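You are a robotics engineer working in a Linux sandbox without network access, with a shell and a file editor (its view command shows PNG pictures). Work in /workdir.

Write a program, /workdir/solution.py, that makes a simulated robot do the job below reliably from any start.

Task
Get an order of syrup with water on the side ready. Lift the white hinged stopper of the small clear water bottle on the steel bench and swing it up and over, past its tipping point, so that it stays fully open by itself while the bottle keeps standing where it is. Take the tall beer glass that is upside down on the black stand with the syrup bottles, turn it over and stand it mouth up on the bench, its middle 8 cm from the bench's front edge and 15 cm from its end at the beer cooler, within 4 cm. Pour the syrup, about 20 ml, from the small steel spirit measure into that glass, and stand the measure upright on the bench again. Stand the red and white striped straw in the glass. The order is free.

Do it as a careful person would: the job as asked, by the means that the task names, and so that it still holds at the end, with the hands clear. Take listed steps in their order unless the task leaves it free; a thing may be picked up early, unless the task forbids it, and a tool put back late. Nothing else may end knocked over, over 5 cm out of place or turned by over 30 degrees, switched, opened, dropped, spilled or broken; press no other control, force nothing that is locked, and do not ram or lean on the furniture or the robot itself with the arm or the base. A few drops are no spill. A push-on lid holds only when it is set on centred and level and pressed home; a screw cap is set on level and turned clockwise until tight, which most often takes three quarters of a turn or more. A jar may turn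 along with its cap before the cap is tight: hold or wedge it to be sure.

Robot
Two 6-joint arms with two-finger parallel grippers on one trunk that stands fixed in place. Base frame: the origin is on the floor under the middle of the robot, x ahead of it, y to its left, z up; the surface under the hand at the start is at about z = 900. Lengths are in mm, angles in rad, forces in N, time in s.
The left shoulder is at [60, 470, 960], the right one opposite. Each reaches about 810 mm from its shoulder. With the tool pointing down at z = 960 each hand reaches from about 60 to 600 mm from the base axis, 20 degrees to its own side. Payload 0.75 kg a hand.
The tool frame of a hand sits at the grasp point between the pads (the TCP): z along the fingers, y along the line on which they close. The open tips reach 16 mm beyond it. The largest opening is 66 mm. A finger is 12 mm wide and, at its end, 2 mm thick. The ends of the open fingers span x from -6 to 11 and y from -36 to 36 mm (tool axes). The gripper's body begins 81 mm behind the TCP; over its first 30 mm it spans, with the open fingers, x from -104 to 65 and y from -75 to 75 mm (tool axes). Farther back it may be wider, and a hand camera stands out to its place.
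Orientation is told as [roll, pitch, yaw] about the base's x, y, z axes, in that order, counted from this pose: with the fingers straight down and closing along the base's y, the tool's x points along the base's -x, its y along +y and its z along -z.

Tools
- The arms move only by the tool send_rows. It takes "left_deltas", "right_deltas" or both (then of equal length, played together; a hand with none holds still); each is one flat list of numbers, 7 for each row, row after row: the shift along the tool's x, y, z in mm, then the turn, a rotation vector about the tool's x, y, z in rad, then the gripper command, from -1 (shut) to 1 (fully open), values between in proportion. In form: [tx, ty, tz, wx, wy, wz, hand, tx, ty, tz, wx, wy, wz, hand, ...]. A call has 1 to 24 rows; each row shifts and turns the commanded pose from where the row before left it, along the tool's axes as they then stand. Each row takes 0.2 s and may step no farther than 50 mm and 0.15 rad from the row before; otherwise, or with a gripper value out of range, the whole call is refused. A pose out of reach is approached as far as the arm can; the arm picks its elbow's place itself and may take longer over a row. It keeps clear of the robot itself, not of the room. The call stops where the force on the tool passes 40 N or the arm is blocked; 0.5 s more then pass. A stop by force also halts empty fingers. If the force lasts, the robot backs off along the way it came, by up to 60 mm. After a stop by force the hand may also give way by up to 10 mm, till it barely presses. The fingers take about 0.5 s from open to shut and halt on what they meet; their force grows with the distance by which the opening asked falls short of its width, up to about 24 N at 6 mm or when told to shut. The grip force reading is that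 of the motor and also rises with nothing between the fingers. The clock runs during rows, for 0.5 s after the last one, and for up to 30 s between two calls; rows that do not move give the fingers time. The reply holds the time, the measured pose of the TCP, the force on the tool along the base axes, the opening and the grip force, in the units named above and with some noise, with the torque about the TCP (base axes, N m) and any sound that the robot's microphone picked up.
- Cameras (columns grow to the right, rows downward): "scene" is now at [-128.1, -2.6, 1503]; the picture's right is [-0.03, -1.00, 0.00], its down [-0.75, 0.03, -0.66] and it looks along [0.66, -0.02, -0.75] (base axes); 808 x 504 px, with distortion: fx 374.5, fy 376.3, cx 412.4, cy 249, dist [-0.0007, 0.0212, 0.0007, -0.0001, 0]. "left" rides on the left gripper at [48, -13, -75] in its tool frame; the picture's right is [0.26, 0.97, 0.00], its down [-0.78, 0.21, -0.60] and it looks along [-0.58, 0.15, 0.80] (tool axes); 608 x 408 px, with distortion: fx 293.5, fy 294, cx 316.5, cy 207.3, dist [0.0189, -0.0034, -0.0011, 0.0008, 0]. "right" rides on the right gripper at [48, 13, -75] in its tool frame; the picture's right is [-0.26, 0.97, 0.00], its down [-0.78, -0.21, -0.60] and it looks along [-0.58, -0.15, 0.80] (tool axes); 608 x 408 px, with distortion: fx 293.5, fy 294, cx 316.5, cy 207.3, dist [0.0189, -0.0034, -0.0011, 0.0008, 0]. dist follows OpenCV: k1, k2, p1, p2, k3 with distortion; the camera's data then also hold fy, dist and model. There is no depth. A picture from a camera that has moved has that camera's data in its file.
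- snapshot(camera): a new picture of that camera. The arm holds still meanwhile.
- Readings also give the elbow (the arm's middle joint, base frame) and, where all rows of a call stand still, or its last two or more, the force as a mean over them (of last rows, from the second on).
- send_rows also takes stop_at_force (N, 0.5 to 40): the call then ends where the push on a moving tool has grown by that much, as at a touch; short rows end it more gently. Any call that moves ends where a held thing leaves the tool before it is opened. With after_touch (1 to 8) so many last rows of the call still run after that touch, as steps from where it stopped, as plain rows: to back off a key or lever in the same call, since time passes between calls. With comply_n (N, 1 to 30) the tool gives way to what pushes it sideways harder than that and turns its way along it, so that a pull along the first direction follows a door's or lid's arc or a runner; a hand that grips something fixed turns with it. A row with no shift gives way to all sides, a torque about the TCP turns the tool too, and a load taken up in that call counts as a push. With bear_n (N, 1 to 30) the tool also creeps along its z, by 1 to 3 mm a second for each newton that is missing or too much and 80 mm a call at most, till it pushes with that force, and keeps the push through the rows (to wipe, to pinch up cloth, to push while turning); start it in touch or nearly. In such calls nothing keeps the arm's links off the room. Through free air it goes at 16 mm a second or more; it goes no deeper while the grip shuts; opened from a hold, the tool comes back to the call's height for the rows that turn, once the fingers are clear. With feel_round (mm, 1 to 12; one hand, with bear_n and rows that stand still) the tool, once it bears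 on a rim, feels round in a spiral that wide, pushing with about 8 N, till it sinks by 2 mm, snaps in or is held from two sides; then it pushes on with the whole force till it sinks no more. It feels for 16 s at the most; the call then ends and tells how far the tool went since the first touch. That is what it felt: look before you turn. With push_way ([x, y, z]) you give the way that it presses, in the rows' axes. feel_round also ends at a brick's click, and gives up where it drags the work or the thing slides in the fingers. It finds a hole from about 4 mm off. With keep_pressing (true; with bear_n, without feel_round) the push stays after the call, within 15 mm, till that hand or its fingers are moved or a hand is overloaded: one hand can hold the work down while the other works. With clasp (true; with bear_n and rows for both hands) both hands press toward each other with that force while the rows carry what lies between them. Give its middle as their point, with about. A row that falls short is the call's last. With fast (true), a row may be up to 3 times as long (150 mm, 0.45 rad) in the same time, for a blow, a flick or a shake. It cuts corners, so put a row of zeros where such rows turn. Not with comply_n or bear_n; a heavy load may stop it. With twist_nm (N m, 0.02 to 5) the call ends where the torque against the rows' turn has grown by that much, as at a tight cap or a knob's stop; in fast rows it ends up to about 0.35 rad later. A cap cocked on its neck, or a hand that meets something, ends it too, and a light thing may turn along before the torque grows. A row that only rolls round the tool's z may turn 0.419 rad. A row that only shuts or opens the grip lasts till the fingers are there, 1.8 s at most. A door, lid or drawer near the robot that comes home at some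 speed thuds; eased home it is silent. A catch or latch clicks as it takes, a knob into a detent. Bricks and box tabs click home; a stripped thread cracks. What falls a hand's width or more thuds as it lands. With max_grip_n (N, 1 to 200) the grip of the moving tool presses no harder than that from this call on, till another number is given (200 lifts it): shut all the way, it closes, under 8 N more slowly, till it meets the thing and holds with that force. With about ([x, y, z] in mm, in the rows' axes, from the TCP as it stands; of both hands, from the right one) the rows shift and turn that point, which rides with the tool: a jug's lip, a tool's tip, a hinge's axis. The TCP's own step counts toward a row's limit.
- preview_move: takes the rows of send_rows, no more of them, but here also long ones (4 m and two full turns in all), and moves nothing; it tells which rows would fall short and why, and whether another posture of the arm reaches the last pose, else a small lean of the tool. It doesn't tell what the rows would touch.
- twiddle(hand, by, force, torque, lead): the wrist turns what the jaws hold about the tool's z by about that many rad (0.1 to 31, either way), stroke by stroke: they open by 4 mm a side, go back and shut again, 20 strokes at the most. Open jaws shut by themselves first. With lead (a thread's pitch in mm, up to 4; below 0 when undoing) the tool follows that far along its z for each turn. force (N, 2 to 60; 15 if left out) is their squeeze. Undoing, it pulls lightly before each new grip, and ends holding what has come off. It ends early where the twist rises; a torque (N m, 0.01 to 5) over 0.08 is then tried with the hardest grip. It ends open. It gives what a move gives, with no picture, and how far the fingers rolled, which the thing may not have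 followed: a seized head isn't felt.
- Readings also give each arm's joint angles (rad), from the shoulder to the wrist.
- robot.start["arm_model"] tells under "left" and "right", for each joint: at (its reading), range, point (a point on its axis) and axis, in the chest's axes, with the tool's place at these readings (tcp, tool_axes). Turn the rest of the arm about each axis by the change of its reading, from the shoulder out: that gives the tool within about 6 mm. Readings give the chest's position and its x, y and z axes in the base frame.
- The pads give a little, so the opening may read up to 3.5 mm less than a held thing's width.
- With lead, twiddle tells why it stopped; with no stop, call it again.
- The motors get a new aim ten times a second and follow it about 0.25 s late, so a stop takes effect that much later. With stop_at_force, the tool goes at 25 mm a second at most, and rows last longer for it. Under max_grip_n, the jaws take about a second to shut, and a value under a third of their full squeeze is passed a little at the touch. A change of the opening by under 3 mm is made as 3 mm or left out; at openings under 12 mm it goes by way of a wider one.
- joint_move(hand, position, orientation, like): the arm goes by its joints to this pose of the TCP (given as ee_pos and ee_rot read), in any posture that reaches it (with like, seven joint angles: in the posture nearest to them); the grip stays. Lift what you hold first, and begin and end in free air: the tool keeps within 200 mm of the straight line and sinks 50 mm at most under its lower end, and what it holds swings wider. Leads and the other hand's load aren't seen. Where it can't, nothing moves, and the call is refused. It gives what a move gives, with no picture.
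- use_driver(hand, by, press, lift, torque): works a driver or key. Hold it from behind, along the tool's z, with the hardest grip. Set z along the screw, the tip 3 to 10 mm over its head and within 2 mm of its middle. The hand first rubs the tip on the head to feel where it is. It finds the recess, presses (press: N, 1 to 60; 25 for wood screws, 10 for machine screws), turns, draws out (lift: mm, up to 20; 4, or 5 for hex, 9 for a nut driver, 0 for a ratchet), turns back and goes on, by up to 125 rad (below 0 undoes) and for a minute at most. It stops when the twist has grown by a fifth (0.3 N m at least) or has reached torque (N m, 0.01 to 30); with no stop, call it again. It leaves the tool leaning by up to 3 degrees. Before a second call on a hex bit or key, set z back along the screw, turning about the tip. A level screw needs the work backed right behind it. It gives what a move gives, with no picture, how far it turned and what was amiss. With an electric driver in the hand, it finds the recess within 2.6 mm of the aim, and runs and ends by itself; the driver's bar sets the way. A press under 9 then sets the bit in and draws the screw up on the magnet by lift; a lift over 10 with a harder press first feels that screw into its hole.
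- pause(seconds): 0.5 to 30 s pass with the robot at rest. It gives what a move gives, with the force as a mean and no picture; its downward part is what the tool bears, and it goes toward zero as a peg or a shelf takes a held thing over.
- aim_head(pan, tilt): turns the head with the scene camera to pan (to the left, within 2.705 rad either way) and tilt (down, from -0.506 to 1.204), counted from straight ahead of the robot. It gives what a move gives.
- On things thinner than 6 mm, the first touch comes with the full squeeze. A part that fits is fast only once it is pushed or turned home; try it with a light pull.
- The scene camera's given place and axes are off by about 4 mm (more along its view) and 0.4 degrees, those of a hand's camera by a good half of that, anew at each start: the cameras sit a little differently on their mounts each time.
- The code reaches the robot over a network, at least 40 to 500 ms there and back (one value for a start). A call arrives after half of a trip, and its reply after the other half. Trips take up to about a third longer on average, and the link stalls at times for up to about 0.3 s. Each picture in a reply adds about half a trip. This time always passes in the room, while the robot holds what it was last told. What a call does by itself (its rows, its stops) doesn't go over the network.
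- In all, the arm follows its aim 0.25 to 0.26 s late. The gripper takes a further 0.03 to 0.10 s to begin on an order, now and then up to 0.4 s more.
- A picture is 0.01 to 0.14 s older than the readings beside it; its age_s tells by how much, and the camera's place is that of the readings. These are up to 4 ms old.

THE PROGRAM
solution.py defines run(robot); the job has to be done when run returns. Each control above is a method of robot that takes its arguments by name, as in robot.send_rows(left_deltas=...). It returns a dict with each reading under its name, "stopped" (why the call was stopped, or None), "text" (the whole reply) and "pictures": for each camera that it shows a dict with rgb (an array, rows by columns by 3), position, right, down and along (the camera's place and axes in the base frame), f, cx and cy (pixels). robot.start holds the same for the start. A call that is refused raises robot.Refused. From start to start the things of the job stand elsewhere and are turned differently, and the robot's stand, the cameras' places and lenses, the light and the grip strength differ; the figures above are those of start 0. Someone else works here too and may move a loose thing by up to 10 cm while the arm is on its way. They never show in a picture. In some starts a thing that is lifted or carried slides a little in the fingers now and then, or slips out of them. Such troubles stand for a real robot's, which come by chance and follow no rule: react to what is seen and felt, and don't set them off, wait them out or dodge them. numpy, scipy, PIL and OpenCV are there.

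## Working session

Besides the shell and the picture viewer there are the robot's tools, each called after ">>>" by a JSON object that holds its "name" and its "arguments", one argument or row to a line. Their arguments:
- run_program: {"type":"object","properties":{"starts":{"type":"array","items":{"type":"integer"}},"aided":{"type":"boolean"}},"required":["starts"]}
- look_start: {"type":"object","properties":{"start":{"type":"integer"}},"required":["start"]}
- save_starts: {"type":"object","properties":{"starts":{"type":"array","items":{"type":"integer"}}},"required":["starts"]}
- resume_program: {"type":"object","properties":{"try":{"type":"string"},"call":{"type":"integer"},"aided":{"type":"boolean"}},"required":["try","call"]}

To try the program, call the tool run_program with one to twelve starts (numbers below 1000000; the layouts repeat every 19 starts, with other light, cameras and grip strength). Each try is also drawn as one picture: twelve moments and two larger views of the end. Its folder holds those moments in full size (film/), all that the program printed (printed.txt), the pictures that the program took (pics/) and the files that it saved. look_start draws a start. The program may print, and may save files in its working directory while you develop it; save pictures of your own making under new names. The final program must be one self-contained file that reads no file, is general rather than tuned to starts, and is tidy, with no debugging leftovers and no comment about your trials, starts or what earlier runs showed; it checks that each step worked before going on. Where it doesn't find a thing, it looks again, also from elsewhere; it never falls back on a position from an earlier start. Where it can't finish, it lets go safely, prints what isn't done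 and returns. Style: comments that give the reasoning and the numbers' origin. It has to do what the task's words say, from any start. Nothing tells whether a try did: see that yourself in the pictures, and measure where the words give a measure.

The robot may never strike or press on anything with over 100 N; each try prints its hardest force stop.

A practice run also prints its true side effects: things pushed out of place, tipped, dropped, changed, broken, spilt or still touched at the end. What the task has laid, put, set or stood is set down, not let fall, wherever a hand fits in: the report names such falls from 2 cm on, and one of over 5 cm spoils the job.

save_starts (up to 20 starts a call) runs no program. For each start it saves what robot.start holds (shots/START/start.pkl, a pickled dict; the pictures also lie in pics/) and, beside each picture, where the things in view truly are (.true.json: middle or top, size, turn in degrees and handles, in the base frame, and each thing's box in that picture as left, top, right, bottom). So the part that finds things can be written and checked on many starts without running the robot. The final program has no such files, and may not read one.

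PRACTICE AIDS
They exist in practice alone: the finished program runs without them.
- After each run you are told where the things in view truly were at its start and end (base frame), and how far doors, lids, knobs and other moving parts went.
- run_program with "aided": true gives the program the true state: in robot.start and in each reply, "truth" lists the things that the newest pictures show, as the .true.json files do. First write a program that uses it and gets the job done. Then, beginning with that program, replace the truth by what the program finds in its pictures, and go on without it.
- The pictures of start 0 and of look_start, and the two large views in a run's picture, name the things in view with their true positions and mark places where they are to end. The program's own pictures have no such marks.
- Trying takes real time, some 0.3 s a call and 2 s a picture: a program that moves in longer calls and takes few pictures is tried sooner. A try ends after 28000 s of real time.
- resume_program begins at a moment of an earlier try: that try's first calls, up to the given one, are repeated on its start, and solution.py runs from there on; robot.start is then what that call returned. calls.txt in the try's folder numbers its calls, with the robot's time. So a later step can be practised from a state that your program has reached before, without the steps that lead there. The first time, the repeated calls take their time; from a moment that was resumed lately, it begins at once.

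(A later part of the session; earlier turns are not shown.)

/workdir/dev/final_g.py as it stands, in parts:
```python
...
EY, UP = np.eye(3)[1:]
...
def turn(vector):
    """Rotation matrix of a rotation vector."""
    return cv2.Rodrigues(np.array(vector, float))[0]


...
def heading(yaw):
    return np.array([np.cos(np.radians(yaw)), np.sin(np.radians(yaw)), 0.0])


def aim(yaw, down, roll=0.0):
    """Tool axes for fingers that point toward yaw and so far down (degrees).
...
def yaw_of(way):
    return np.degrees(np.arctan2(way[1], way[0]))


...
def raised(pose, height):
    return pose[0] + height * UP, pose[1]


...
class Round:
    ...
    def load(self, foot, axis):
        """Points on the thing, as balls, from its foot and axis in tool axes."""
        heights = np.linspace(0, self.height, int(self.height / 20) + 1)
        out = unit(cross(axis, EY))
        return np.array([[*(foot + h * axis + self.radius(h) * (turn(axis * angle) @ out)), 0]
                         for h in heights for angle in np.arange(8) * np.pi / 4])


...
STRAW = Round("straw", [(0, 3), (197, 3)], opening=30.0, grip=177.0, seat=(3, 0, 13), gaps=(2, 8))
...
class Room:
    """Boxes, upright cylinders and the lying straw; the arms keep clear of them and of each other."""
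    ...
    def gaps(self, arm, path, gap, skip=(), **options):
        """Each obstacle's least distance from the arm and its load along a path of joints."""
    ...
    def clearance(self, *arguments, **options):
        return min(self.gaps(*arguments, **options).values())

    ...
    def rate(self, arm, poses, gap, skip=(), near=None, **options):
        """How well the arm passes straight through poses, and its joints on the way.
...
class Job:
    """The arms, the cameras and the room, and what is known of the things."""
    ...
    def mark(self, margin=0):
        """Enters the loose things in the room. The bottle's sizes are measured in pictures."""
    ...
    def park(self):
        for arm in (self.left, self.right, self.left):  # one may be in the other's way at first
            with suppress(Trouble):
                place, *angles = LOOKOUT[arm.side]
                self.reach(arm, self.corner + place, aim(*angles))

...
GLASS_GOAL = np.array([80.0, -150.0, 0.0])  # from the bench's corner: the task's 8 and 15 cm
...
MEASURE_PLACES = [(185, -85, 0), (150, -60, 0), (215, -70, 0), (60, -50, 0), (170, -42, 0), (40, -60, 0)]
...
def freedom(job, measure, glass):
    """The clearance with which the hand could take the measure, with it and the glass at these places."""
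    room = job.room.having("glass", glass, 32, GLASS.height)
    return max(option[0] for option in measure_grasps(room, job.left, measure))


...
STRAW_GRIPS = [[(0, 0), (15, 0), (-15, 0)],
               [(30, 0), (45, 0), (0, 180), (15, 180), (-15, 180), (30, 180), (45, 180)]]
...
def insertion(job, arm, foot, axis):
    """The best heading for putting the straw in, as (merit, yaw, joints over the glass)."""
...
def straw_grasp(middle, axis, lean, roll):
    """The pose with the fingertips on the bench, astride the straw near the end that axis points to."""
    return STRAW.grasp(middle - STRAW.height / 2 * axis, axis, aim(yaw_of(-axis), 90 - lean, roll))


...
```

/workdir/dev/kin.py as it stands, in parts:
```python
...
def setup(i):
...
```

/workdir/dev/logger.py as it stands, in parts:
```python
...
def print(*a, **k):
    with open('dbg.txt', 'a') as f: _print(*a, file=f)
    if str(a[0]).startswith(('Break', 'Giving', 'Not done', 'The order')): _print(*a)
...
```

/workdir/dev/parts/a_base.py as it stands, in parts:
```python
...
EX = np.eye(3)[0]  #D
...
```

```bash
cd /workdir/dev; cat > st_239.py <<'E'
from kin import *
def make(i):
    rob=setup(i); job=Job(rob); C=job.corner=rob.C; job.room=Room(C,job.arms)
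    job.hinge=rob.W['hinge']; job.swing=-EX; job.opening=125.; job.glass=C+GLASS_GOAL; job.measure=rob.W['measure'][0]
    if freedom(job,job.measure,job.glass)<14 or np.linalg.norm(job.measure-job.glass)<90: job.measure=C+MEASURE_PLACES[0]
    job.glass_up=job.glass_taken=True
    job.mark(); job.park()
    return rob,job
if __name__=='__main__':
    rob,job=make(11); job.hinge=job.hinge+[4,1,0]
    job.straw=np.array([539.,-64,903]),heading(-38); job.mark(); middle,way=job.straw
    for arm in (job.right,job.left):
        for grip in sum(STRAW_GRIPS,[]):
            place, tool = straw_grasp(middle, way, *grip)
            later = insertion(job, arm, tool.T @ (middle - STRAW.height / 2 * way - place), tool.T @ way)[0]
            out=[]
            for axis in (way,-way):
                grasp = straw_grasp(middle, axis, *grip)
                merit, path = job.room.rate(arm, [raised(grasp, 60), grasp], STRAW.opening,("bench", "straw", "other arm"))
                g=job.room.gaps(arm,path,STRAW.opening,("bench", "straw", "other arm")) if path else {'':0}
                out.append((round(merit,1),min(g,key=g.get)))
            print(arm.side,grip,'later',round(later,1),out)
E
time python3 st_239.py
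```

```text
      travel left 1 30.0 need 30
      travel right 1 30.0 need 30
right (0, 0) later 14.0 [(-inf, ''), (-inf, '')]
right (15, 0) later 22.8 [(-inf, ''), (-inf, '')]
right (-15, 0) later 4.5 [(-inf, ''), (-inf, '')]
right (30, 0) later 10.4 [(-inf, ''), (-inf, '')]
right (45, 0) later -inf [(-inf, ''), (-inf, '')]
right (0, 180) later 15.7 [(-inf, ''), (-inf, '')]
right (15, 180) later 24.5 [(-inf, ''), (-inf, '')]
right (-15, 180) later 6.5 [(-inf, ''), (-inf, '')]
right (30, 180) later 5.1 [(-inf, ''), (-inf, '')]
right (45, 180) later -inf [(-inf, ''), (-inf, '')]
left (0, 0) later 14.0 [(-inf, ''), (-inf, '')]
left (15, 0) later 24.1 [(-inf, ''), (-inf, '')]
left (-15, 0) later 4.5 [(-inf, ''), (-inf, '')]
left (30, 0) later 28.0 [(-inf, ''), (np.float64(-16.0), 'stopper')]
left (45, 0) later 28.4 [(-inf, ''), (np.float64(7.1), 'glass')]
left (0, 180) later 15.7 [(-inf, ''), (-inf, '')]
left (15, 180) later 25.6 [(-inf, ''), (-inf, '')]
left (-15, 180) later 6.5 [(-inf, ''), (-inf, '')]
left (30, 180) later 28.0 [(-inf, ''), (np.float64(4.3), 'stopper')]
left (45, 180) later 28.4 [(-inf, ''), (np.float64(4.0), 'glass')]
real	0m5.528s
user	0m5.559s
sys	0m0.101s
```

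```bash
cd /workdir/dev; cat > st_mc2.py <<'E'
from st_239 import *
import pickle,io,contextlib
def cases(i,job,rob,count):
    C=job.corner; f,a=rob.W['straw']; mid0=f+98.5*a; rng=np.random.default_rng(i); n=0
    while n<count:
        mid=mid0+rng.uniform(40,100)*heading(rng.uniform(0,360)); way=a
        pts=mid+np.linspace(-98.5,98.5,60)[:,None]*way
        if mid[0]<C[0]+10 or any(np.linalg.norm(pts[:,:2]-p[0],axis=1).min()<p[1]+1 for k,p in job.room.posts.items() if k not in('neck','stopper')): continue
        n+=1; yield mid,way
if __name__=='__main__':
  out=[]
  for i in map(int,sys.argv[2:]):
    rob,job=make(i); C=job.corner; later={}
    for arm in (job.right,job.left):
        for g in sum(STRAW_GRIPS,[]):
            p,t=straw_grasp(np.zeros(3),EX,*g); later[arm.side,g]=insertion(job,arm,t.T@(-98.5*EX-p),t.T@EX)[0]
    bad=0
    for mid,way in cases(i,job,rob,40):
        job.straw=mid,way; job.mark(); best=-np.inf,
        for grips in STRAW_GRIPS:
            for arm,g in product((job.right,job.left),grips):
                for s in (1,-1):
                    gr=straw_grasp(mid,s*way,*g)
                    m=job.room.rate(arm,[raised(gr,60),gr],STRAW.opening,("bench","straw","other arm"))[0]
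                    best=max(best,(min(m,later[arm.side,g]+8)-abs(g[0])/5,arm.side,g,s))
            if best[0]>=8: break
        out.append((i,mid,way,best)); bad+=best[0]<0
        if best[0]<4: print('  ',i,np.round(mid-C)[:2],round(yaw_of(way)),best,flush=True)
    print(i,C[:2],'bad',bad,flush=True)
  pickle.dump(out,open(sys.argv[1],'wb'))
E
(OMP_NUM_THREADS=1 python3 st_mc2.py /tmp/mc_a.pkl 0 1 2 3 4 5 6 7 8 9 > /tmp/mc_a.txt &  OMP_NUM_THREADS=1 python3 st_mc2.py /tmp/mc_b.pkl 10 11 12 13 14 15 16 17 18 > /tmp/mc_b.txt; wait); grep -v -e travel /tmp/mc_a.txt /tmp/mc_b.txt -h
```

```text
   0 [  91. -197.] -31 (np.float64(2.5333567580968364), 'left', (45, 180), -1)
   0 [ 141. -233.] -31 (np.float64(-19.280647787045798), 'left', (0, 0), -1)
   0 [ 136. -235.] -31 (np.float64(-19.141901993572752), 'left', (0, 0), -1)
0 [260. 240.] bad 2
1 [260. 290.] bad 0
2 [260. 340.] bad 0
3 [310. 340.] bad 0
4 [260. 290.] bad 0
5 [260. 290.] bad 0
6 [260. 290.] bad 0
7 [260. 340.] bad 0
8 [310. 290.] bad 0
9 [310. 290.] bad 0
10 [260. 290.] bad 0
   11 [ 214. -432.] -39 (np.float64(-24.313998543591588), 'left', (45, 180), -1)
   11 [ 167. -351.] -39 (np.float64(3.7872028072504094), 'left', (30, 180), -1)
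   11 [ 203. -379.] -39 (np.float64(-10.660933343843688), 'left', (45, 180), -1)
   11 [ 178. -393.] -39 (np.float64(0.9818701184947667), 'left', (45, 180), -1)
   11 [ 199. -440.] -39 (np.float64(-11.17829170237281), 'left', (45, 180), -1)
   11 [ 189. -447.] -39 (np.float64(-0.9081425345935923), 'left', (45, 180), -1)
   11 [ 186. -397.] -39 (np.float64(-3.1082705841793974), 'left', (45, 0), -1)
   11 [ 231. -430.] -39 (-inf, 'right', (45, 180), 1)
   11 [ 171. -364.] -39 (np.float64(3.118515092033576), 'left', (45, 180), -1)
   11 [ 184. -441.] -39 (np.float64(3.551294582688101), 'left', (45, 180), -1)
11 [360. 290.] bad 6
12 [310. 290.] bad 0
   13 [ 157. -263.] -123 (np.float64(-0.40954545968149336), 'right', (30, 180), 1)
13 [360. 290.] bad 1
14 [260. 240.] bad 0
15 [260. 290.] bad 0
16 [260. 290.] bad 0
17 [260. 290.] bad 0
18 [360. 290.] bad 0
```

```bash
cd /workdir/dev; cat > st_mc3.py <<'E'
# hard cases: many shifts, keep those where the present plan has under 3
from st_mc2 import *
out=[]
for i in map(int,sys.argv[2:]):
    rob,job=make(i); C=job.corner; later={}
    for arm in (job.right,job.left):
        for g in sum(STRAW_GRIPS,[]):
            p,t=straw_grasp(np.zeros(3),EX,*g); later[arm.side,g]=insertion(job,arm,t.T@(-98.5*EX-p),t.T@EX)[0]
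    n=0
    for mid,way in cases(i,job,rob,200):
        job.straw=mid,way; job.mark(); best=-np.inf,
        for g,arm,s in product(sum(STRAW_GRIPS,[]),(job.right,job.left),(1,-1)):
            gr=straw_grasp(mid,s*way,*g)
            m=job.room.rate(arm,[raised(gr,60),gr],STRAW.opening,("bench","straw","other arm"))[0]
            best=max(best,(min(m,later[arm.side,g]+8)-abs(g[0])/5,arm.side,g,s))
            if best[0]>=3: break
        if best[0]<3: out.append((i,mid,way,best)); n+=1
    print(i,C[:2],'hard',n,flush=True)
pickle.dump(out,open(sys.argv[1],'wb'))
E
time (OMP_NUM_THREADS=1 python3 st_mc3.py /tmp/h_a.pkl 0 1 2 3 4 5 6 7 8 9 > /tmp/mc_a.txt &  OMP_NUM_THREADS=1 python3 st_mc3.py /tmp/h_b.pkl 10 11 12 13 14 15 16 17 18 > /tmp/mc_b.txt; wait); grep -v -e travel /tmp/mc_a.txt /tmp/mc_b.txt -h
```

```text
0 [260. 240.] hard 16
1 [260. 290.] hard 0
2 [260. 340.] hard 0
3 [310. 340.] hard 2
4 [260. 290.] hard 0
5 [260. 290.] hard 0
6 [260. 290.] hard 1
7 [260. 340.] hard 0
8 [310. 290.] hard 0
9 [310. 290.] hard 0
10 [260. 290.] hard 0
11 [360. 290.] hard 40
12 [310. 290.] hard 0
13 [360. 290.] hard 2
14 [260. 240.] hard 0
15 [260. 290.] hard 0
16 [260. 290.] hard 0
17 [260. 290.] hard 0
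18 [360. 290.] hard 0
real	1m33.554s
user	2m45.503s
sys	0m0.202s
```

```bash
cd /workdir/dev; cat > st_mc4.py <<'E'
from st_mc2 import *
H=pickle.load(open('/tmp/h_a.pkl','rb'))+pickle.load(open('/tmp/h_b.pkl','rb'))
part=int(sys.argv[1]); jobs={}; out=[]
for i,mid,way,best in H[part::2]:
    if i not in jobs: jobs[i]=make(i)
    rob,job=jobs[i]; job.straw=mid,way; job.mark(); res={}
    for arm,s,at,lean,roll,skew in product((job.right,job.left),(1,-1),(90,78,52,26,0,-26,-52,-78),(0,15,30,45,55),(0,180),(0,-20,20,-40,40)):
        if lean==55 and roll==180: continue
        axis=s*way; tool=aim(yaw_of(-axis)+skew,90-lean,roll)
        gr=mid+at*axis-tool@STRAW.seat,tool
        res[arm.side,s,at,lean,roll,skew]=job.room.rate(arm,[raised(gr,60),gr],STRAW.opening,("bench","straw","other arm"))[0]
    out.append((i,mid-job.corner,best,res))
pickle.dump(out,open(f'/tmp/r_{part}.pkl','wb'))
E
time (OMP_NUM_THREADS=1 python3 st_mc4.py 0 > /tmp/mc_a.txt &  OMP_NUM_THREADS=1 python3 st_mc4.py 1 > /tmp/mc_b.txt; wait)
cat > st_mc5.py <<'E'
import pickle,numpy as np
R=sorted(pickle.load(open('/tmp/r_0.pkl','rb'))+pickle.load(open('/tmp/r_1.pkl','rb')),key=lambda r:(r[0],r[2][0]))
sets={'end':lambda k:k[2]==78 and k[5]==0 and k[3]<50,'end55':lambda k:k[2]>=78 and k[5]==0,'any':lambda k:k[5]==0,'end+20':lambda k:k[2]==78 and abs(k[5])<=20,'end+40':lambda k:k[2]==78,'any+20':lambda k:abs(k[5])<=20,'all':lambda k:True}
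print(list(sets)); T=[]
for i,m,b,res in R:
    row=[max((v,k) for k,v in res.items() if f(k)) for f in sets.values()]; T.append([r[0] for r in row])
    print(i,np.round(m[:2]),'%.0f'%b[0],np.round(T[-1]),row[2][1],row[3][1])
print((np.array(T)<0).sum(0),(np.array(T)<3).sum(0))
E
python3 st_mc5.py
```

```text
['end', 'end55', 'any', 'end+20', 'end+40', 'any+20', 'all']
0 [ 134. -224.] -26 [-23. -14. -13. -14. -12.  -4.   1.] ('left', -1, -52, 30, 0, 0) ('right', -1, 78, 55, 0, 20)
0 [ 132. -224.] -25 [-21. -13. -13. -13. -11.  -3.   1.] ('left', -1, 90, 55, 0, 0) ('right', -1, 78, 55, 0, 20)
0 [ 141. -229.] -23 [-23. -17. -13. -14. -10.  -4.   3.] ('left', -1, -26, 15, 0, 0) ('right', -1, 78, 55, 0, 20)
0 [ 142. -229.] -23 [-23. -17. -13. -14.  -9.  -5.   2.] ('left', -1, -26, 15, 0, 0) ('right', -1, 78, 55, 0, 20)
0 [ 116. -210.] -22 [-13.  -4.  -4.  -9.  -3.   1.   7.] ('left', -1, 90, 55, 0, 0) ('right', -1, 78, 55, 0, 20)
0 [ 116. -211.] -21 [-12.  -4.  -4.  -9.  -3.   1.   7.] ('left', -1, 90, 55, 0, 0) ('right', -1, 78, 55, 0, 20)
0 [ 126. -228.] -20 [-14.  -5.  -5.  -6.  -4.  -1.   3.] ('left', -1, 90, 55, 0, 0) ('right', -1, 78, 55, 0, 20)
0 [ 141. -233.] -19 [-19. -15. -12. -11.  -5.  -6.   4.] ('left', -1, 26, 0, 180, 0) ('right', -1, 78, 55, 0, 20)
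0 [ 136. -235.] -19 [-19. -10.  -9.  -6.  -3.  -5.   5.] ('left', -1, 0, 15, 180, 0) ('right', -1, 78, 55, 0, 20)
0 [ 103. -205.] -10 [-1.  9.  9.  4. 10. 15. 21.] ('left', -1, 90, 55, 0, 0) ('left', -1, 78, 55, 0, 20)
0 [ 105. -218.] -8 [ 1.  8.  8.  4.  9. 12. 18.] ('left', -1, 90, 55, 0, 0) ('right', -1, 78, 55, 0, 20)
0 [ 104. -217.] -8 [ 1.  9.  9.  4. 10. 13. 19.] ('left', -1, 90, 55, 0, 0) ('right', -1, 78, 55, 0, 20)
0 [  97. -199.] -4 [ 5. 17. 17. 11. 17. 22. 24.] ('left', -1, 90, 55, 0, 0) ('left', -1, 78, 55, 0, 20)
0 [  94. -200.] -1 [ 7. 19. 19. 13. 19. 25. 27.] ('left', -1, 90, 55, 0, 0) ('left', -1, 78, 55, 0, 20)
0 [  95. -196.] -1 [ 7. 19. 19. 14. 18. 25. 25.] ('left', -1, 90, 55, 0, 0) ('left', -1, 78, 55, 0, 20)
0 [  91. -197.] 3 [11. 23. 23. 17. 22. 29. 30.] ('left', -1, 90, 55, 0, 0) ('left', -1, 78, 55, 0, 20)
3 [ 213. -353.] -0 [ 8. 25. 25. 19. 24. 30. 30.] ('right', -1, 90, 55, 0, 0) ('right', -1, 78, 55, 0, 20)
3 [ 212. -355.] 1 [ 9. 26. 26. 20. 25. 30. 30.] ('right', -1, 90, 55, 0, 0) ('right', -1, 78, 55, 0, 20)
6 [ 146. -195.] -3 [ 6. 13. 13.  9. 14. 16. 22.] ('right', -1, 90, 55, 0, 0) ('right', -1, 78, 55, 0, 20)
11 [ 231. -430.] -inf [-inf  -7.  -7.   5.  18.  10.  26.] ('left', -1, 90, 55, 0, 0) ('right', -1, 78, 55, 0, 20)
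11 [ 214. -445.] -inf [-19.   0.   5.  20.  30.  30.  30.] ('right', -1, -52, 55, 0, 0) ('right', -1, 78, 55, 0, 20)
11 [ 234. -419.] -31 [-inf -11. -11.  -0.   7.   4.  17.] ('left', -1, 90, 55, 0, 0) ('right', -1, 78, 55, 0, 20)
11 [ 222. -427.] -28 [-inf   1.   1.  13.  20.  15.  24.] ('left', -1, 90, 55, 0, 0) ('right', -1, 78, 55, 0, 20)
11 [ 225. -399.] -27 [-18. -11. -11.  -8.  -6.  -7.  13.] ('left', -1, 90, 45, 180, 0) ('right', -1, 78, 55, 0, 20)
11 [ 221. -425.] -25 [-17.   3.   3.  13.  18.  14.  22.] ('left', -1, 90, 55, 0, 0) ('right', -1, 78, 55, 0, 20)
11 [ 214. -432.] -25 [-16.   4.   4.  21.  28.  24.  30.] ('left', -1, 90, 55, 0, 0) ('right', -1, 78, 55, 0, 20)
11 [ 214. -432.] -24 [-16.   4.   4.  21.  28.  24.  30.] ('left', -1, 90, 55, 0, 0) ('right', -1, 78, 55, 0, 20)
11 [ 211. -433.] -22 [-13.   7.   7.  24.  30.  27.  30.] ('right', -1, 90, 55, 0, 0) ('right', -1, 78, 55, 0, 20)
11 [ 216. -422.] -19 [-11.   4.   4.  14.  18.  14.  25.] ('left', -1, 90, 55, 0, 0) ('right', -1, 78, 55, 0, 20)
11 [ 216. -409.] -17 [-8. -4. -4.  5.  8.  6. 21.] ('left', -1, 90, 45, 0, 0) ('right', -1, 78, 55, 0, 20)
11 [ 210. -383.] -16 [-8. -1. -1. -5.  0.  3. 10.] ('left', -1, 90, 45, 180, 0) ('left', -1, 78, 55, 0, 20)
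11 [ 214. -413.] -14 [-5.  0.  0.  9. 12. 10. 25.] ('left', -1, 90, 45, 0, 0) ('right', -1, 78, 55, 0, 20)
11 [ 205. -378.] -13 [-5.  3.  3. -1.  5.  8. 14.] ('left', -1, 90, 45, 180, 0) ('left', -1, 78, 55, 0, 20)
11 [ 203. -384.] -13 [-5.  4.  4.  2.  7. 10. 16.] ('left', -1, 90, 45, 180, 0) ('left', -1, 78, 55, 0, 20)
11 [ 221. -468.] -12 [-6. -4.  4. 19. 30. 30. 30.] ('right', -1, 0, 45, 0, 0) ('right', -1, 78, 55, 0, 20)
11 [ 199. -440.] -11 [-3. 16. 16. 30. 30. 30. 30.] ('right', -1, 90, 55, 0, 0) ('right', -1, 78, 55, 0, 20)
11 [ 203. -379.] -11 [-2.  4.  4.  2.  7. 10. 16.] ('left', -1, 90, 45, 180, 0) ('right', -1, 78, 55, 0, 20)
11 [ 207. -418.] -11 [-2.  6.  6. 17. 20. 18. 29.] ('left', -1, 90, 55, 0, 0) ('right', -1, 78, 55, 0, 20)
11 [ 201. -367.] -11 [-2.  8.  8.  3.  9. 14. 20.] ('left', -1, 90, 45, 180, 0) ('right', -1, 78, 55, 0, 20)
11 [ 199. -426.] -8 [ 0. 20. 20. 29. 30. 30. 30.] ('right', -1, 90, 55, 0, 0) ('right', -1, 78, 55, 0, 20)
11 [ 194. -435.] -6 [ 2. 22. 22. 30. 30. 30. 30.] ('right', -1, 90, 55, 0, 0) ('right', -1, 78, 55, 0, 20)
11 [ 205. -460.] -5 [-2.  9. 12. 30. 30. 30. 30.] ('right', -1, -26, 45, 0, 0) ('right', -1, 78, 55, 0, 20)
11 [ 202. -415.] -5 [ 3. 10. 10. 18. 22. 21. 28.] ('left', -1, 90, 45, 0, 0) ('right', -1, 78, 55, 0, 20)
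11 [ 193. -439.] -5 [ 3. 21. 21. 30. 30. 30. 30.] ('right', -1, 90, 55, 0, 0) ('right', -1, 78, 55, 0, 20)
11 [ 201. -413.] -5 [ 4.  9.  9. 18. 22. 21. 26.] ('left', -1, 90, 45, 0, 0) ('right', -1, 78, 55, 0, 20)
11 [ 193. -436.] -5 [ 4. 23. 23. 30. 30. 30. 30.] ('right', -1, 90, 55, 0, 0) ('right', -1, 78, 55, 0, 20)
11 [ 186. -394.] -5 [ 4. 18. 18. 22. 26. 29. 30.] ('left', -1, 90, 55, 0, 0) ('right', -1, 78, 55, 0, 20)
11 [ 194. -453.] -4 [ 4. 19. 19. 30. 30. 30. 30.] ('right', -1, 90, 55, 0, 0) ('right', -1, 78, 55, 0, 20)
11 [ 194. -454.] -4 [ 4. 19. 19. 30. 30. 30. 30.] ('right', -1, 90, 55, 0, 0) ('right', -1, 78, 55, 0, 20)
11 [ 186. -397.] -3 [ 6. 17. 17. 22. 26. 29. 30.] ('left', -1, 90, 55, 0, 0) ('right', -1, 78, 55, 0, 20)
11 [ 189. -401.] -2 [ 7. 15. 15. 22. 26. 28. 30.] ('left', -1, 90, 55, 0, 0) ('right', -1, 78, 55, 0, 20)
11 [ 189. -442.] -1 [ 7. 25. 25. 30. 30. 30. 30.] ('right', -1, 90, 55, 0, 0) ('right', -1, 78, 55, 0, 20)
11 [ 189. -447.] -1 [ 8. 25. 25. 30. 30. 30. 30.] ('right', -1, 90, 55, 0, 0) ('right', -1, 78, 55, 0, 20)
11 [ 183. -398.] -1 [ 8. 21. 21. 26. 30. 30. 30.] ('left', -1, 90, 55, 0, 0) ('right', -1, 78, 55, 0, 20)
11 [ 181. -380.] -1 [ 8. 19. 19. 23. 29. 30. 30.] ('left', -1, 90, 45, 180, 0) ('left', -1, 78, 55, 0, 20)
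11 [ 180. -378.] 0 [ 9. 19. 19. 23. 29. 30. 30.] ('left', -1, 90, 45, 180, 0) ('left', -1, 78, 55, 0, 20)
11 [ 184. -400.] 1 [10. 20. 20. 26. 30. 30. 30.] ('left', -1, 90, 55, 0, 0) ('right', -1, 78, 55, 0, 20)
11 [ 178. -393.] 1 [10. 25. 25. 28. 30. 30. 30.] ('left', -1, 90, 55, 0, 0) ('right', -1, 78, 55, 0, 20)
11 [ 191. -412.] 1 [10. 16. 16. 25. 29. 29. 30.] ('left', -1, 90, 55, 0, 0) ('right', -1, 78, 55, 0, 20)
13 [ 157. -261.] -2 [22. 27. 27. 26. 30. 30. 30.] ('right', 1, 90, 45, 180, 0) ('right', 1, 78, 45, 180, -20)
13 [ 157. -263.] -0 [23. 27. 27. 26. 30. 30. 30.] ('right', 1, 90, 45, 180, 0) ('right', 1, 78, 45, 180, -20)
[31 15 14 13 10  8  0] [35 19 17 15 11 10  4]
real	2m2.368s
user	3m47.356s
sys	0m0.225s
```

```bash
cd /workdir/dev; cat > st_mc6.py <<'E'
from st_mc2 import *
H=pickle.load(open('/tmp/h_a.pkl','rb'))+pickle.load(open('/tmp/h_b.pkl','rb'))
part=int(sys.argv[1]); jobs={}; out=[]; LATER={}
GR=sum(STRAW_GRIPS,[])+[(50,0)]
PL=[(80,-150),(50,-50),(110,-50),(50,-240),(50,-300),(50,-380),(50,-450),(110,-450)]
for i,mid,way,best in H[part::2]:
    if i not in jobs: jobs[i]=make(i)
    rob,job=jobs[i]; job.straw=mid,way; res={}
    for pl in PL:
        job.glass=job.corner+[*pl,0]; job.mark()
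        pts=mid+np.linspace(-98.5,98.5,60)[:,None]*way
        if pl!=PL[0] and (np.linalg.norm((pts-job.glass)[:,:2],axis=1).min()<45 or np.linalg.norm(job.glass-job.measure)<70): continue
        for arm,g in product((job.right,job.left),GR):
            for at in (78,88):
              for s in (1,-1):
                axis=s*way; tool=aim(yaw_of(-axis),90-g[0],g[1]); gr=mid+at*axis-tool@STRAW.seat,tool
                m=job.room.rate(arm,[raised(gr,60),gr],STRAW.opening,("bench","straw","other arm"))[0]
                if m>-10:
                    key=i,pl,arm.side,g,at
                    if key not in LATER: LATER[key]=insertion(job,arm,tool.T@(mid-98.5*axis-gr[0]),tool.T@axis)[0]
                    res[pl,arm.side,g,at,s]=min(m,LATER[key]+8)
    out.append((i,mid-job.corner,best,res))
pickle.dump(out,open(f'/tmp/r_{part}.pkl','wb'))
E
time (OMP_NUM_THREADS=1 python3 st_mc6.py 0 > /tmp/mc_a.txt &  OMP_NUM_THREADS=1 python3 st_mc6.py 1 > /tmp/mc_b.txt; wait)
cat > st_mc7.py <<'E'
import pickle,numpy as np
R=sorted(pickle.load(open('/tmp/r_0.pkl','rb'))+pickle.load(open('/tmp/r_1.pkl','rb')),key=lambda r:(r[0],r[2][0]))
G=(80,-150)
sets={'now':lambda k:k[0]==G and k[3]==78 and k[2][0]<50,'50':lambda k:k[0]==G and k[3]==78,'50 tip':lambda k:k[0]==G,'aside':lambda k:k[3]==78 and k[2][0]<50,'aside50':lambda k:k[3]==78,'all':lambda k:True}
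print(list(sets)); T=[]
for i,m,b,res in R:
    row=[max([(v,k) for k,v in res.items() if f(k)],default=(-99,None)) for f in sets.values()]; T.append([r[0] for r in row])
    print(i,np.round(m[:2]),'%.0f'%b[0],np.round(T[-1]),row[3][1],row[5][1])
print((np.array(T)<0).sum(0),(np.array(T)<3).sum(0))
E
python3 st_mc7.py
```

```text
['now', '50', '50 tip', 'aside', 'aside50', 'all']
0 [ 134. -224.] -26 [-99. -99. -99.  30.  30.  30.] ((110, -50), 'left', (45, 180), 78, -1) ((110, -50), 'left', (50, 0), 88, -1)
0 [ 132. -224.] -25 [-99. -99. -99.  30.  30.  30.] ((110, -50), 'left', (45, 180), 78, -1) ((110, -50), 'left', (50, 0), 88, -1)
0 [ 141. -229.] -23 [-99. -99. -99.  30.  30.  30.] ((110, -50), 'left', (45, 180), 78, -1) ((110, -50), 'left', (50, 0), 88, -1)
0 [ 142. -229.] -23 [-99. -99. -99.  30.  30.  30.] ((110, -50), 'left', (45, 180), 78, -1) ((110, -50), 'left', (50, 0), 88, -1)
0 [ 116. -210.] -22 [-99. -99.  -6.  30.  30.  30.] ((110, -50), 'left', (45, 180), 78, -1) ((110, -50), 'left', (50, 0), 88, -1)
0 [ 116. -211.] -21 [-99. -99.  -6.  30.  30.  30.] ((110, -50), 'left', (45, 180), 78, -1) ((110, -50), 'left', (50, 0), 88, -1)
0 [ 126. -228.] -20 [-99. -99.  -7.  30.  30.  30.] ((110, -50), 'left', (45, 180), 78, -1) ((110, -50), 'left', (50, 0), 88, -1)
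0 [ 141. -233.] -19 [-99. -99. -99.  30.  30.  30.] ((110, -50), 'left', (45, 180), 78, -1) ((110, -50), 'left', (50, 0), 88, -1)
0 [ 136. -235.] -19 [-99. -99. -99.  30.  30.  30.] ((110, -50), 'left', (45, 180), 78, -1) ((110, -50), 'left', (50, 0), 88, -1)
0 [ 103. -205.] -10 [-1. -1.  7. 30. 30. 30.] ((110, -50), 'left', (45, 180), 78, -1) ((110, -50), 'left', (50, 0), 88, -1)
0 [ 105. -218.] -8 [ 1.  1.  6. 30. 30. 30.] ((110, -50), 'left', (45, 180), 78, -1) ((110, -50), 'left', (50, 0), 88, -1)
0 [ 104. -217.] -8 [ 1.  1.  7. 30. 30. 30.] ((110, -50), 'left', (45, 180), 78, -1) ((110, -50), 'left', (50, 0), 88, -1)
0 [  97. -199.] -4 [ 5.  5. 14. 30. 30. 30.] ((110, -50), 'left', (45, 180), 78, -1) ((110, -50), 'left', (50, 0), 88, -1)
0 [  94. -200.] -1 [ 7.  8. 17. 30. 30. 30.] ((110, -50), 'left', (45, 180), 78, -1) ((110, -50), 'left', (50, 0), 88, -1)
0 [  95. -196.] -1 [ 7.  8. 17. 30. 30. 30.] ((110, -50), 'left', (45, 180), 78, -1) ((110, -50), 'left', (50, 0), 88, -1)
0 [  91. -197.] 3 [11. 11. 21. 30. 30. 30.] ((110, -50), 'left', (45, 180), 78, -1) ((110, -50), 'left', (50, 0), 88, -1)
3 [ 213. -353.] -0 [ 8.  8. 18.  8.  8. 18.] ((110, -50), 'left', (45, 180), 78, -1) ((110, -50), 'left', (45, 180), 88, -1)
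3 [ 212. -355.] 1 [ 9.  9. 18.  9.  9. 18.] ((110, -50), 'left', (45, 180), 78, -1) ((110, -50), 'left', (45, 180), 88, -1)
6 [ 146. -195.] -3 [ 6.  7. 12. 30. 30. 30.] ((110, -50), 'left', (45, 180), 78, -1) ((110, -50), 'left', (50, 0), 88, -1)
11 [ 231. -430.] -inf [-99 -99 -99 -99 -99 -99] None None
11 [ 214. -445.] -inf [-99. -99.  -7. -99. -99.  -7.] None ((110, -450), 'right', (50, 0), 88, -1)
11 [ 234. -419.] -31 [-99 -99 -99 -99 -99 -99] None None
11 [ 222. -427.] -28 [-99. -99.  -7. -99. -99.  -7.] None ((110, -50), 'left', (50, 0), 88, -1)
11 [ 225. -399.] -27 [-99 -99 -99 -99 -99 -99] None None
11 [ 221. -425.] -25 [-99. -99.  -4. -99. -99.  -4.] None ((110, -50), 'left', (50, 0), 88, -1)
11 [ 214. -432.] -25 [-99. -99.  -4. -99. -99.  -4.] None ((110, -50), 'left', (50, 0), 88, -1)
11 [ 214. -432.] -24 [-99. -99.  -3. -99. -99.  -3.] None ((110, -50), 'left', (50, 0), 88, -1)
11 [ 211. -433.] -22 [-99. -99.  -1. -99. -99.  -1.] None ((110, -50), 'left', (50, 0), 88, -1)
11 [ 216. -422.] -19 [-99.  -8.   2. -99.  -8.   2.] None ((110, -50), 'left', (50, 0), 88, -1)
11 [ 216. -409.] -17 [-8. -6. -3. -8. -6. -3.] ((110, -50), 'left', (45, 0), 78, -1) ((110, -50), 'left', (45, 0), 88, -1)
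11 [ 210. -383.] -16 [-8. -8. -2. -8. -8. -2.] ((110, -50), 'left', (45, 180), 78, -1) ((110, -50), 'left', (45, 180), 88, -1)
11 [ 214. -413.] -14 [-5. -2.  1. -5. -2.  1.] ((110, -50), 'left', (45, 180), 78, -1) ((110, -50), 'left', (45, 0), 88, -1)
11 [ 205. -378.] -13 [-5. -5.  2. -5. -5.  2.] ((110, -50), 'left', (45, 180), 78, -1) ((110, -50), 'left', (45, 180), 88, -1)
11 [ 203. -384.] -13 [-5. -5.  4. -5. -5.  4.] ((110, -50), 'left', (45, 180), 78, -1) ((110, -50), 'left', (45, 180), 88, -1)
11 [ 221. -468.] -12 [-6. -6. -6. -6. -6. -6.] ((80, -150), 'right', (30, 180), 78, -1) ((50, -240), 'right', (50, 0), 78, -1)
11 [ 199. -440.] -11 [-3. -0.  8. -3. -0.  8.] ((110, -50), 'left', (45, 180), 78, -1) ((110, -450), 'right', (50, 0), 88, -1)
11 [ 203. -379.] -11 [-2. -2.  4. -2. -2.  4.] ((110, -50), 'left', (45, 180), 78, -1) ((110, -50), 'left', (45, 180), 88, -1)
11 [ 207. -418.] -11 [-2.  1.  8. -2.  1.  8.] ((110, -50), 'left', (45, 180), 78, -1) ((110, -50), 'left', (50, 0), 88, -1)
11 [ 201. -367.] -11 [-2. -2.  7. -2. -2.  7.] ((110, -50), 'left', (45, 180), 78, -1) ((110, -50), 'left', (45, 180), 88, -1)
11 [ 199. -426.] -8 [ 0.  3. 13.  0.  3. 13.] ((110, -50), 'left', (45, 180), 78, -1) ((110, -50), 'left', (50, 0), 88, -1)
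11 [ 194. -435.] -6 [ 2.  5. 14.  2.  5. 14.] ((110, -50), 'left', (45, 180), 78, -1) ((110, -450), 'right', (50, 0), 88, -1)
11 [ 205. -460.] -5 [-2. -2.  3. -2. -1.  3.] ((50, -240), 'right', (45, 180), 78, -1) ((110, -50), 'left', (50, 0), 88, -1)
11 [ 202. -415.] -5 [ 3.  6. 10.  3.  6. 10.] ((110, -50), 'left', (45, 180), 78, -1) ((110, -50), 'left', (50, 0), 88, -1)
11 [ 193. -439.] -5 [ 3.  5. 14.  3.  5. 14.] ((110, -50), 'left', (45, 180), 78, -1) ((110, -450), 'right', (50, 0), 88, -1)
11 [ 201. -413.] -5 [4. 9. 9. 4. 9. 9.] ((110, -50), 'left', (45, 180), 78, -1) ((110, -50), 'left', (45, 0), 88, -1)
11 [ 193. -436.] -5 [ 4.  6. 15.  4.  6. 15.] ((110, -50), 'left', (45, 180), 78, -1) ((110, -450), 'right', (50, 0), 88, -1)
11 [ 186. -394.] -5 [ 4.  5. 10.  4.  5. 10.] ((110, -50), 'left', (45, 180), 78, -1) ((110, -50), 'left', (50, 0), 88, -1)
11 [ 194. -453.] -4 [-1.  6. 13.  4.  6. 13.] ((50, -240), 'right', (45, 180), 78, -1) ((110, -50), 'left', (50, 0), 88, -1)
11 [ 194. -454.] -4 [-1.  6. 13.  4.  6. 13.] ((50, -240), 'right', (45, 180), 78, -1) ((110, -50), 'left', (50, 0), 88, -1)
11 [ 186. -397.] -3 [ 6.  6. 10.  6.  6. 10.] ((110, -50), 'left', (45, 0), 78, -1) ((110, -50), 'left', (50, 0), 88, -1)
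11 [ 189. -401.] -2 [ 7.  7. 10.  7.  7. 10.] ((110, -50), 'left', (45, 0), 78, -1) ((110, -50), 'left', (50, 0), 88, -1)
11 [ 189. -442.] -1 [ 7.  9. 17.  7.  9. 17.] ((110, -50), 'left', (45, 180), 78, -1) ((110, -50), 'left', (50, 0), 88, -1)
11 [ 189. -447.] -1 [ 8. 10. 17.  8. 10. 17.] ((110, -50), 'left', (45, 180), 78, -1) ((110, -50), 'left', (50, 0), 88, -1)
11 [ 183. -398.] -1 [ 8. 10. 14.  8. 10. 14.] ((110, -50), 'left', (45, 0), 78, -1) ((110, -50), 'left', (50, 0), 88, -1)
11 [ 181. -380.] -1 [ 8.  8. 17.  8.  8. 17.] ((110, -50), 'left', (45, 180), 78, -1) ((110, -50), 'left', (45, 180), 88, -1)
11 [ 180. -378.] 0 [ 9.  9. 18.  9.  9. 18.] ((110, -50), 'left', (45, 180), 78, -1) ((110, -50), 'left', (45, 180), 88, -1)
11 [ 184. -400.] 1 [10. 10. 14. 10. 10. 14.] ((110, -50), 'left', (45, 0), 78, -1) ((110, -50), 'left', (50, 0), 88, -1)
11 [ 178. -393.] 1 [10. 11. 17. 10. 11. 17.] ((110, -50), 'left', (45, 180), 78, -1) ((110, -50), 'left', (50, 0), 88, -1)
11 [ 191. -412.] 1 [10. 14. 14. 10. 14. 14.] ((110, -50), 'left', (45, 180), 78, -1) ((110, -50), 'left', (50, 0), 78, -1)
13 [ 157. -261.] -2 [ 4.  4. 10. 22. 22. 27.] ((50, -240), 'right', (45, 180), 78, 1) ((50, -240), 'right', (45, 180), 88, 1)
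13 [ 157. -263.] -0 [ 5.  5. 10. 23. 23. 27.] ((50, -240), 'right', (45, 180), 78, 1) ((50, -240), 'right', (45, 180), 88, 1)
[33 30 21 21 20 12] [37 34 24 23 22 15]
real	3m2.733s
user	5m12.874s
sys	0m0.303s
```

```bash
cd /workdir/dev; cat > st_mc8.py <<'E'
from st_mc2 import *
H=pickle.load(open('/tmp/h_a.pkl','rb'))+pickle.load(open('/tmp/h_b.pkl','rb'))
part=int(sys.argv[1]); jobs={}; out=[]; LATER={}
GR=sum(STRAW_GRIPS,[])+[(50,0)]
for i,mid,way,best in H[part::2]:
    if i not in jobs: jobs[i]=make(i)
    rob,job=jobs[i]; job.straw=mid,way; res={}; job.mark()
    for arm,g,s,skew in product((job.right,job.left),GR,(1,-1),(0,15,-15,30,-30,45,-45)):
        axis=s*way; p=mid+78.5*axis; axis=turn(np.radians(skew)*UP)@axis; m2=p-78.5*axis
        gr=straw_grasp(m2,axis,*g); foot,ax=gr[1].T@(m2-98.5*axis-gr[0]),gr[1].T@axis
        m,path=job.room.rate(arm,[raised(gr,60),gr],STRAW.opening,("bench","straw","other arm"))
        if m>-10:
            key=i,arm.side,g
            if key not in LATER: LATER[key]=insertion(job,arm,foot,ax)[0]
            ld=job.room.clearance(arm,path,5,("bench","straw","other arm"),load=STRAW.load(foot,ax))
            res[arm.side,g,s,skew]=min(m,LATER[key]+8),ld
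    out.append((i,mid-job.corner,best,res))
pickle.dump(out,open(f'/tmp/r_{part}.pkl','wb'))
E
time (OMP_NUM_THREADS=1 python3 st_mc8.py 0 > /tmp/mc_a.txt &  OMP_NUM_THREADS=1 python3 st_mc8.py 1 > /tmp/mc_b.txt; wait)
cat > st_mc9.py <<'E'
import pickle,numpy as np
R=sorted(pickle.load(open('/tmp/r_0.pkl','rb'))+pickle.load(open('/tmp/r_1.pkl','rb')),key=lambda r:(r[0],r[2][0]))
sets={}
for S in (0,15,30,45):
  for free in (0,1):
    if S or not free: sets[S,free]=lambda k,v,S=S,free=free:abs(k[3])<=S and k[1][0]<50 and (k[3]==0 or not free or v[1]>0)
print(list(sets)); T=[]
for i,m,b,res in R:
    row=[max([(v[0],k) for k,v in res.items() if f(k,v)],default=(-99,None)) for f in sets.values()]; T.append([r[0] for r in row])
    print(i,np.round(m[:2]),'%.0f'%b[0],np.round(T[-1]),row[4][1],row[3][1])
print((np.array(T)<0).sum(0),(np.array(T)<3).sum(0))
E
python3 st_mc9.py
```

```text
[(0, 0), (15, 0), (15, 1), (30, 0), (30, 1), (45, 0), (45, 1)]
0 [ 134. -224.] -26 [-99 -99 -99 -99 -99 -99 -99] None None
0 [ 132. -224.] -25 [-99 -99 -99 -99 -99 -99 -99] None None
0 [ 141. -229.] -23 [-99 -99 -99 -99 -99 -99 -99] None None
0 [ 142. -229.] -23 [-99. -99. -99. -99. -99. -10. -99.] None None
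0 [ 116. -210.] -22 [-99. -99. -99.  -7. -99.  -2. -99.] None ('right', (45, 0), -1, 30)
0 [ 116. -211.] -21 [-99. -99. -99.  -6. -99.  -2. -99.] None ('right', (45, 0), -1, 30)
0 [ 126. -228.] -20 [-99.  -8. -99.  -6.  -6.  -3.  -6.] ('right', (45, 180), -1, 30) ('right', (45, 0), -1, 30)
0 [ 141. -233.] -19 [-99. -99. -99.  -9. -99.  -6.  -6.] None ('right', (45, 180), -1, 30)
0 [ 136. -235.] -19 [-99. -99. -99.  -5. -99.  -3.  -3.] None ('right', (45, 180), -1, 30)
0 [ 103. -205.] -10 [-1.  2. -1.  7. -1. 11. -1.] ('left', (45, 0), -1, 0) ('right', (45, 0), -1, 30)
0 [ 105. -218.] -8 [ 1.  2.  2.  6.  2. 10.  2.] ('left', (45, 180), -1, 15) ('right', (45, 0), -1, 30)
0 [ 104. -217.] -8 [ 1.  3.  3.  7.  3. 11.  3.] ('left', (45, 180), -1, 15) ('right', (45, 0), -1, 30)
0 [  97. -199.] -4 [ 5.  9.  5. 14.  5. 15.  5.] ('left', (45, 180), -1, 0) ('left', (45, 0), -1, 30)
0 [  94. -200.] -1 [ 8. 12.  8. 16.  8. 18.  8.] ('left', (45, 180), -1, 0) ('right', (45, 0), -1, 30)
0 [  95. -196.] -1 [ 8. 12.  8. 16.  8. 16.  8.] ('left', (45, 180), -1, 0) ('left', (45, 0), -1, 30)
0 [  91. -197.] 3 [12. 16. 12. 20. 12. 20. 12.] ('left', (45, 180), -1, 0) ('left', (45, 0), -1, 30)
3 [ 213. -353.] -0 [ 9. 16.  9. 16.  9. 16.  9.] ('left', (45, 180), -1, 0) ('left', (45, 180), -1, 15)
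3 [ 212. -355.] 1 [10. 10. 10. 10. 10. 10. 10.] ('left', (45, 180), -1, 0) ('left', (45, 180), -1, 0)
6 [ 146. -195.] -3 [ 6.  8.  6. 11. 11. 15. 11.] ('left', (45, 180), -1, 30) ('left', (45, 180), -1, 30)
11 [ 231. -430.] -inf [-99. -99. -99. -inf -99.   4. -99.] None ('right', (45, 180), -1, 30)
11 [ 214. -445.] -inf [-99. -inf -inf   3. -inf  13.  10.] ('right', (45, 180), -1, 15) ('right', (30, 180), -1, 30)
11 [ 234. -419.] -31 [-99. -99. -99. -inf -99.  -3. -99.] None ('right', (45, 180), -1, 30)
11 [ 222. -427.] -28 [-99. -inf -99.  -3. -99.   7. -99.] None ('right', (30, 180), -1, 30)
11 [ 225. -399.] -27 [-99. -99. -99. -inf -99. -inf -99.] None ('right', (45, 180), -1, 30)
11 [ 221. -425.] -25 [-99. -inf -99.  -1. -99.   5. -99.] None ('right', (30, 180), -1, 30)
11 [ 214. -432.] -25 [-99. -inf -99.   2. -99.  13. -99.] None ('right', (30, 180), -1, 30)
11 [ 214. -432.] -24 [-99. -inf -99.   2. -99.  13. -99.] None ('right', (30, 180), -1, 30)
11 [ 211. -433.] -22 [-99. -inf -99.   5. -99.  13.   0.] None ('right', (30, 180), -1, 30)
11 [ 216. -422.] -19 [-99. -inf -99.   3. -99.   5. -99.] None ('right', (30, 180), -1, 30)
11 [ 216. -409.] -17 [-8. -2. -8. -2. -8. -2. -8.] ('left', (45, 0), -1, 0) ('left', (45, 180), -1, 15)
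11 [ 210. -383.] -16 [-7. -6. -7. -3. -7. -3. -7.] ('left', (45, 180), -1, 0) ('left', (45, 180), -1, 30)
11 [ 214. -413.] -14 [-5.  2. -5.  2. -5.  2. -5.] ('left', (45, 180), -1, 0) ('left', (45, 180), -1, 15)
11 [ 205. -378.] -13 [-4. -2. -4. -2. -4. -2. -4.] ('left', (45, 180), -1, 0) ('left', (45, 180), -1, 15)
11 [ 203. -384.] -13 [-4.  1. -4.  1. -4.  1. -4.] ('left', (45, 180), -1, 0) ('left', (45, 180), -1, 15)
11 [ 221. -468.] -12 [-6.  2. -6. 12. -6. 18. 12.] ('right', (30, 180), -1, 0) ('right', (30, 180), -1, 30)
11 [ 199. -440.] -11 [-2. -2. -2. 12. 12. 18. 18.] ('right', (-15, 0), -1, -30) ('right', (-15, 0), -1, -30)
11 [ 203. -379.] -11 [-2.  0. -2.  0. -2.  0. -2.] ('left', (45, 180), -1, 0) ('left', (45, 180), -1, 15)
11 [ 207. -418.] -11 [-2. -2. -2.  6. -2.  8. -2.] ('left', (45, 180), -1, 0) ('right', (30, 180), -1, 30)
11 [ 201. -367.] -11 [-2.  2. -2.  6. -2.  6. -2.] ('left', (45, 180), -1, 0) ('left', (45, 180), -1, 30)
11 [ 199. -426.] -8 [ 1.  1.  1. 12.  1. 13.  2.] ('left', (45, 180), -1, 0) ('right', (30, 180), -1, 30)
11 [ 194. -435.] -6 [ 3.  3.  3. 13.  9. 15. 15.] ('right', (-15, 0), -1, -30) ('right', (30, 180), -1, 30)
11 [ 205. -460.] -5 [-2.  2. -2. 13. 12. 18. 12.] ('right', (-15, 0), -1, -30) ('right', (30, 180), -1, 30)
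11 [ 202. -415.] -5 [ 4. 14.  4. 14.  4. 14.  4.] ('left', (45, 180), -1, 0) ('left', (45, 0), -1, 15)
11 [ 193. -439.] -5 [ 4.  4.  4. 13. 12. 18. 18.] ('right', (-15, 0), -1, -30) ('right', (30, 180), -1, 30)
11 [ 201. -413.] -5 [ 4. 12.  4. 12.  4. 12.  4.] ('left', (45, 180), -1, 0) ('left', (45, 0), -1, 15)
11 [ 193. -436.] -5 [ 4.  4.  4. 13. 10. 16. 16.] ('right', (-15, 0), -1, -30) ('right', (30, 180), -1, 30)
11 [ 186. -394.] -5 [ 4. 10. 10. 10. 10. 10. 10.] ('left', (45, 180), -1, 15) ('left', (45, 180), -1, 15)
11 [ 194. -453.] -4 [-1.  4.  4. 13. 12. 18. 12.] ('right', (-15, 0), -1, -30) ('right', (30, 0), -1, 30)
11 [ 194. -454.] -4 [-1.  4.  4. 14. 12. 18. 12.] ('right', (-15, 0), -1, -30) ('right', (30, 0), -1, 30)
11 [ 186. -397.] -3 [ 6. 10.  6. 18. 18. 18. 18.] ('left', (45, 180), -1, 30) ('left', (45, 180), -1, 30)
11 [ 189. -401.] -2 [ 7. 10.  7. 10.  7. 10.  7.] ('left', (45, 0), -1, 0) ('left', (45, 180), -1, 15)
11 [ 189. -442.] -1 [ 8.  8.  8. 14. 12. 18. 18.] ('right', (-15, 0), -1, -30) ('right', (30, 0), -1, 30)
11 [ 189. -447.] -1 [ 8.  8.  8. 16. 14. 18. 18.] ('right', (-15, 180), -1, -30) ('right', (30, 0), -1, 30)
11 [ 183. -398.] -1 [ 8. 14. 14. 21. 21. 21. 21.] ('left', (45, 180), -1, 30) ('left', (45, 180), -1, 30)
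11 [ 181. -380.] -1 [ 8. 16. 16. 16. 16. 16. 16.] ('left', (45, 180), -1, 15) ('left', (45, 180), -1, 15)
11 [ 180. -378.] 0 [ 9. 17. 17. 17. 17. 17. 17.] ('left', (45, 180), -1, 15) ('left', (45, 180), -1, 15)
11 [ 184. -400.] 1 [10. 14. 14. 21. 21. 21. 21.] ('left', (45, 180), -1, 30) ('left', (45, 180), -1, 30)
11 [ 178. -393.] 1 [10. 17. 17. 17. 17. 17. 17.] ('left', (45, 180), -1, 15) ('left', (45, 180), -1, 15)
11 [ 191. -412.] 1 [10. 16. 10. 16. 10. 16. 10.] ('left', (45, 0), -1, 0) ('left', (45, 0), -1, 15)
13 [ 157. -261.] -2 [ 4.  4.  4. 11.  4. 11.  4.] ('right', (30, 180), 1, 0) ('right', (30, 180), 1, -30)
13 [ 157. -263.] -0 [ 6.  6.  6. 12.  6. 12.  6.] ('right', (30, 180), 1, 0) ('right', (30, 180), 1, -30)
[33 24 31 17 29 14 26] [37 34 34 23 31 17 29]
real	0m40.323s
user	1m13.703s
sys	0m0.175s
```

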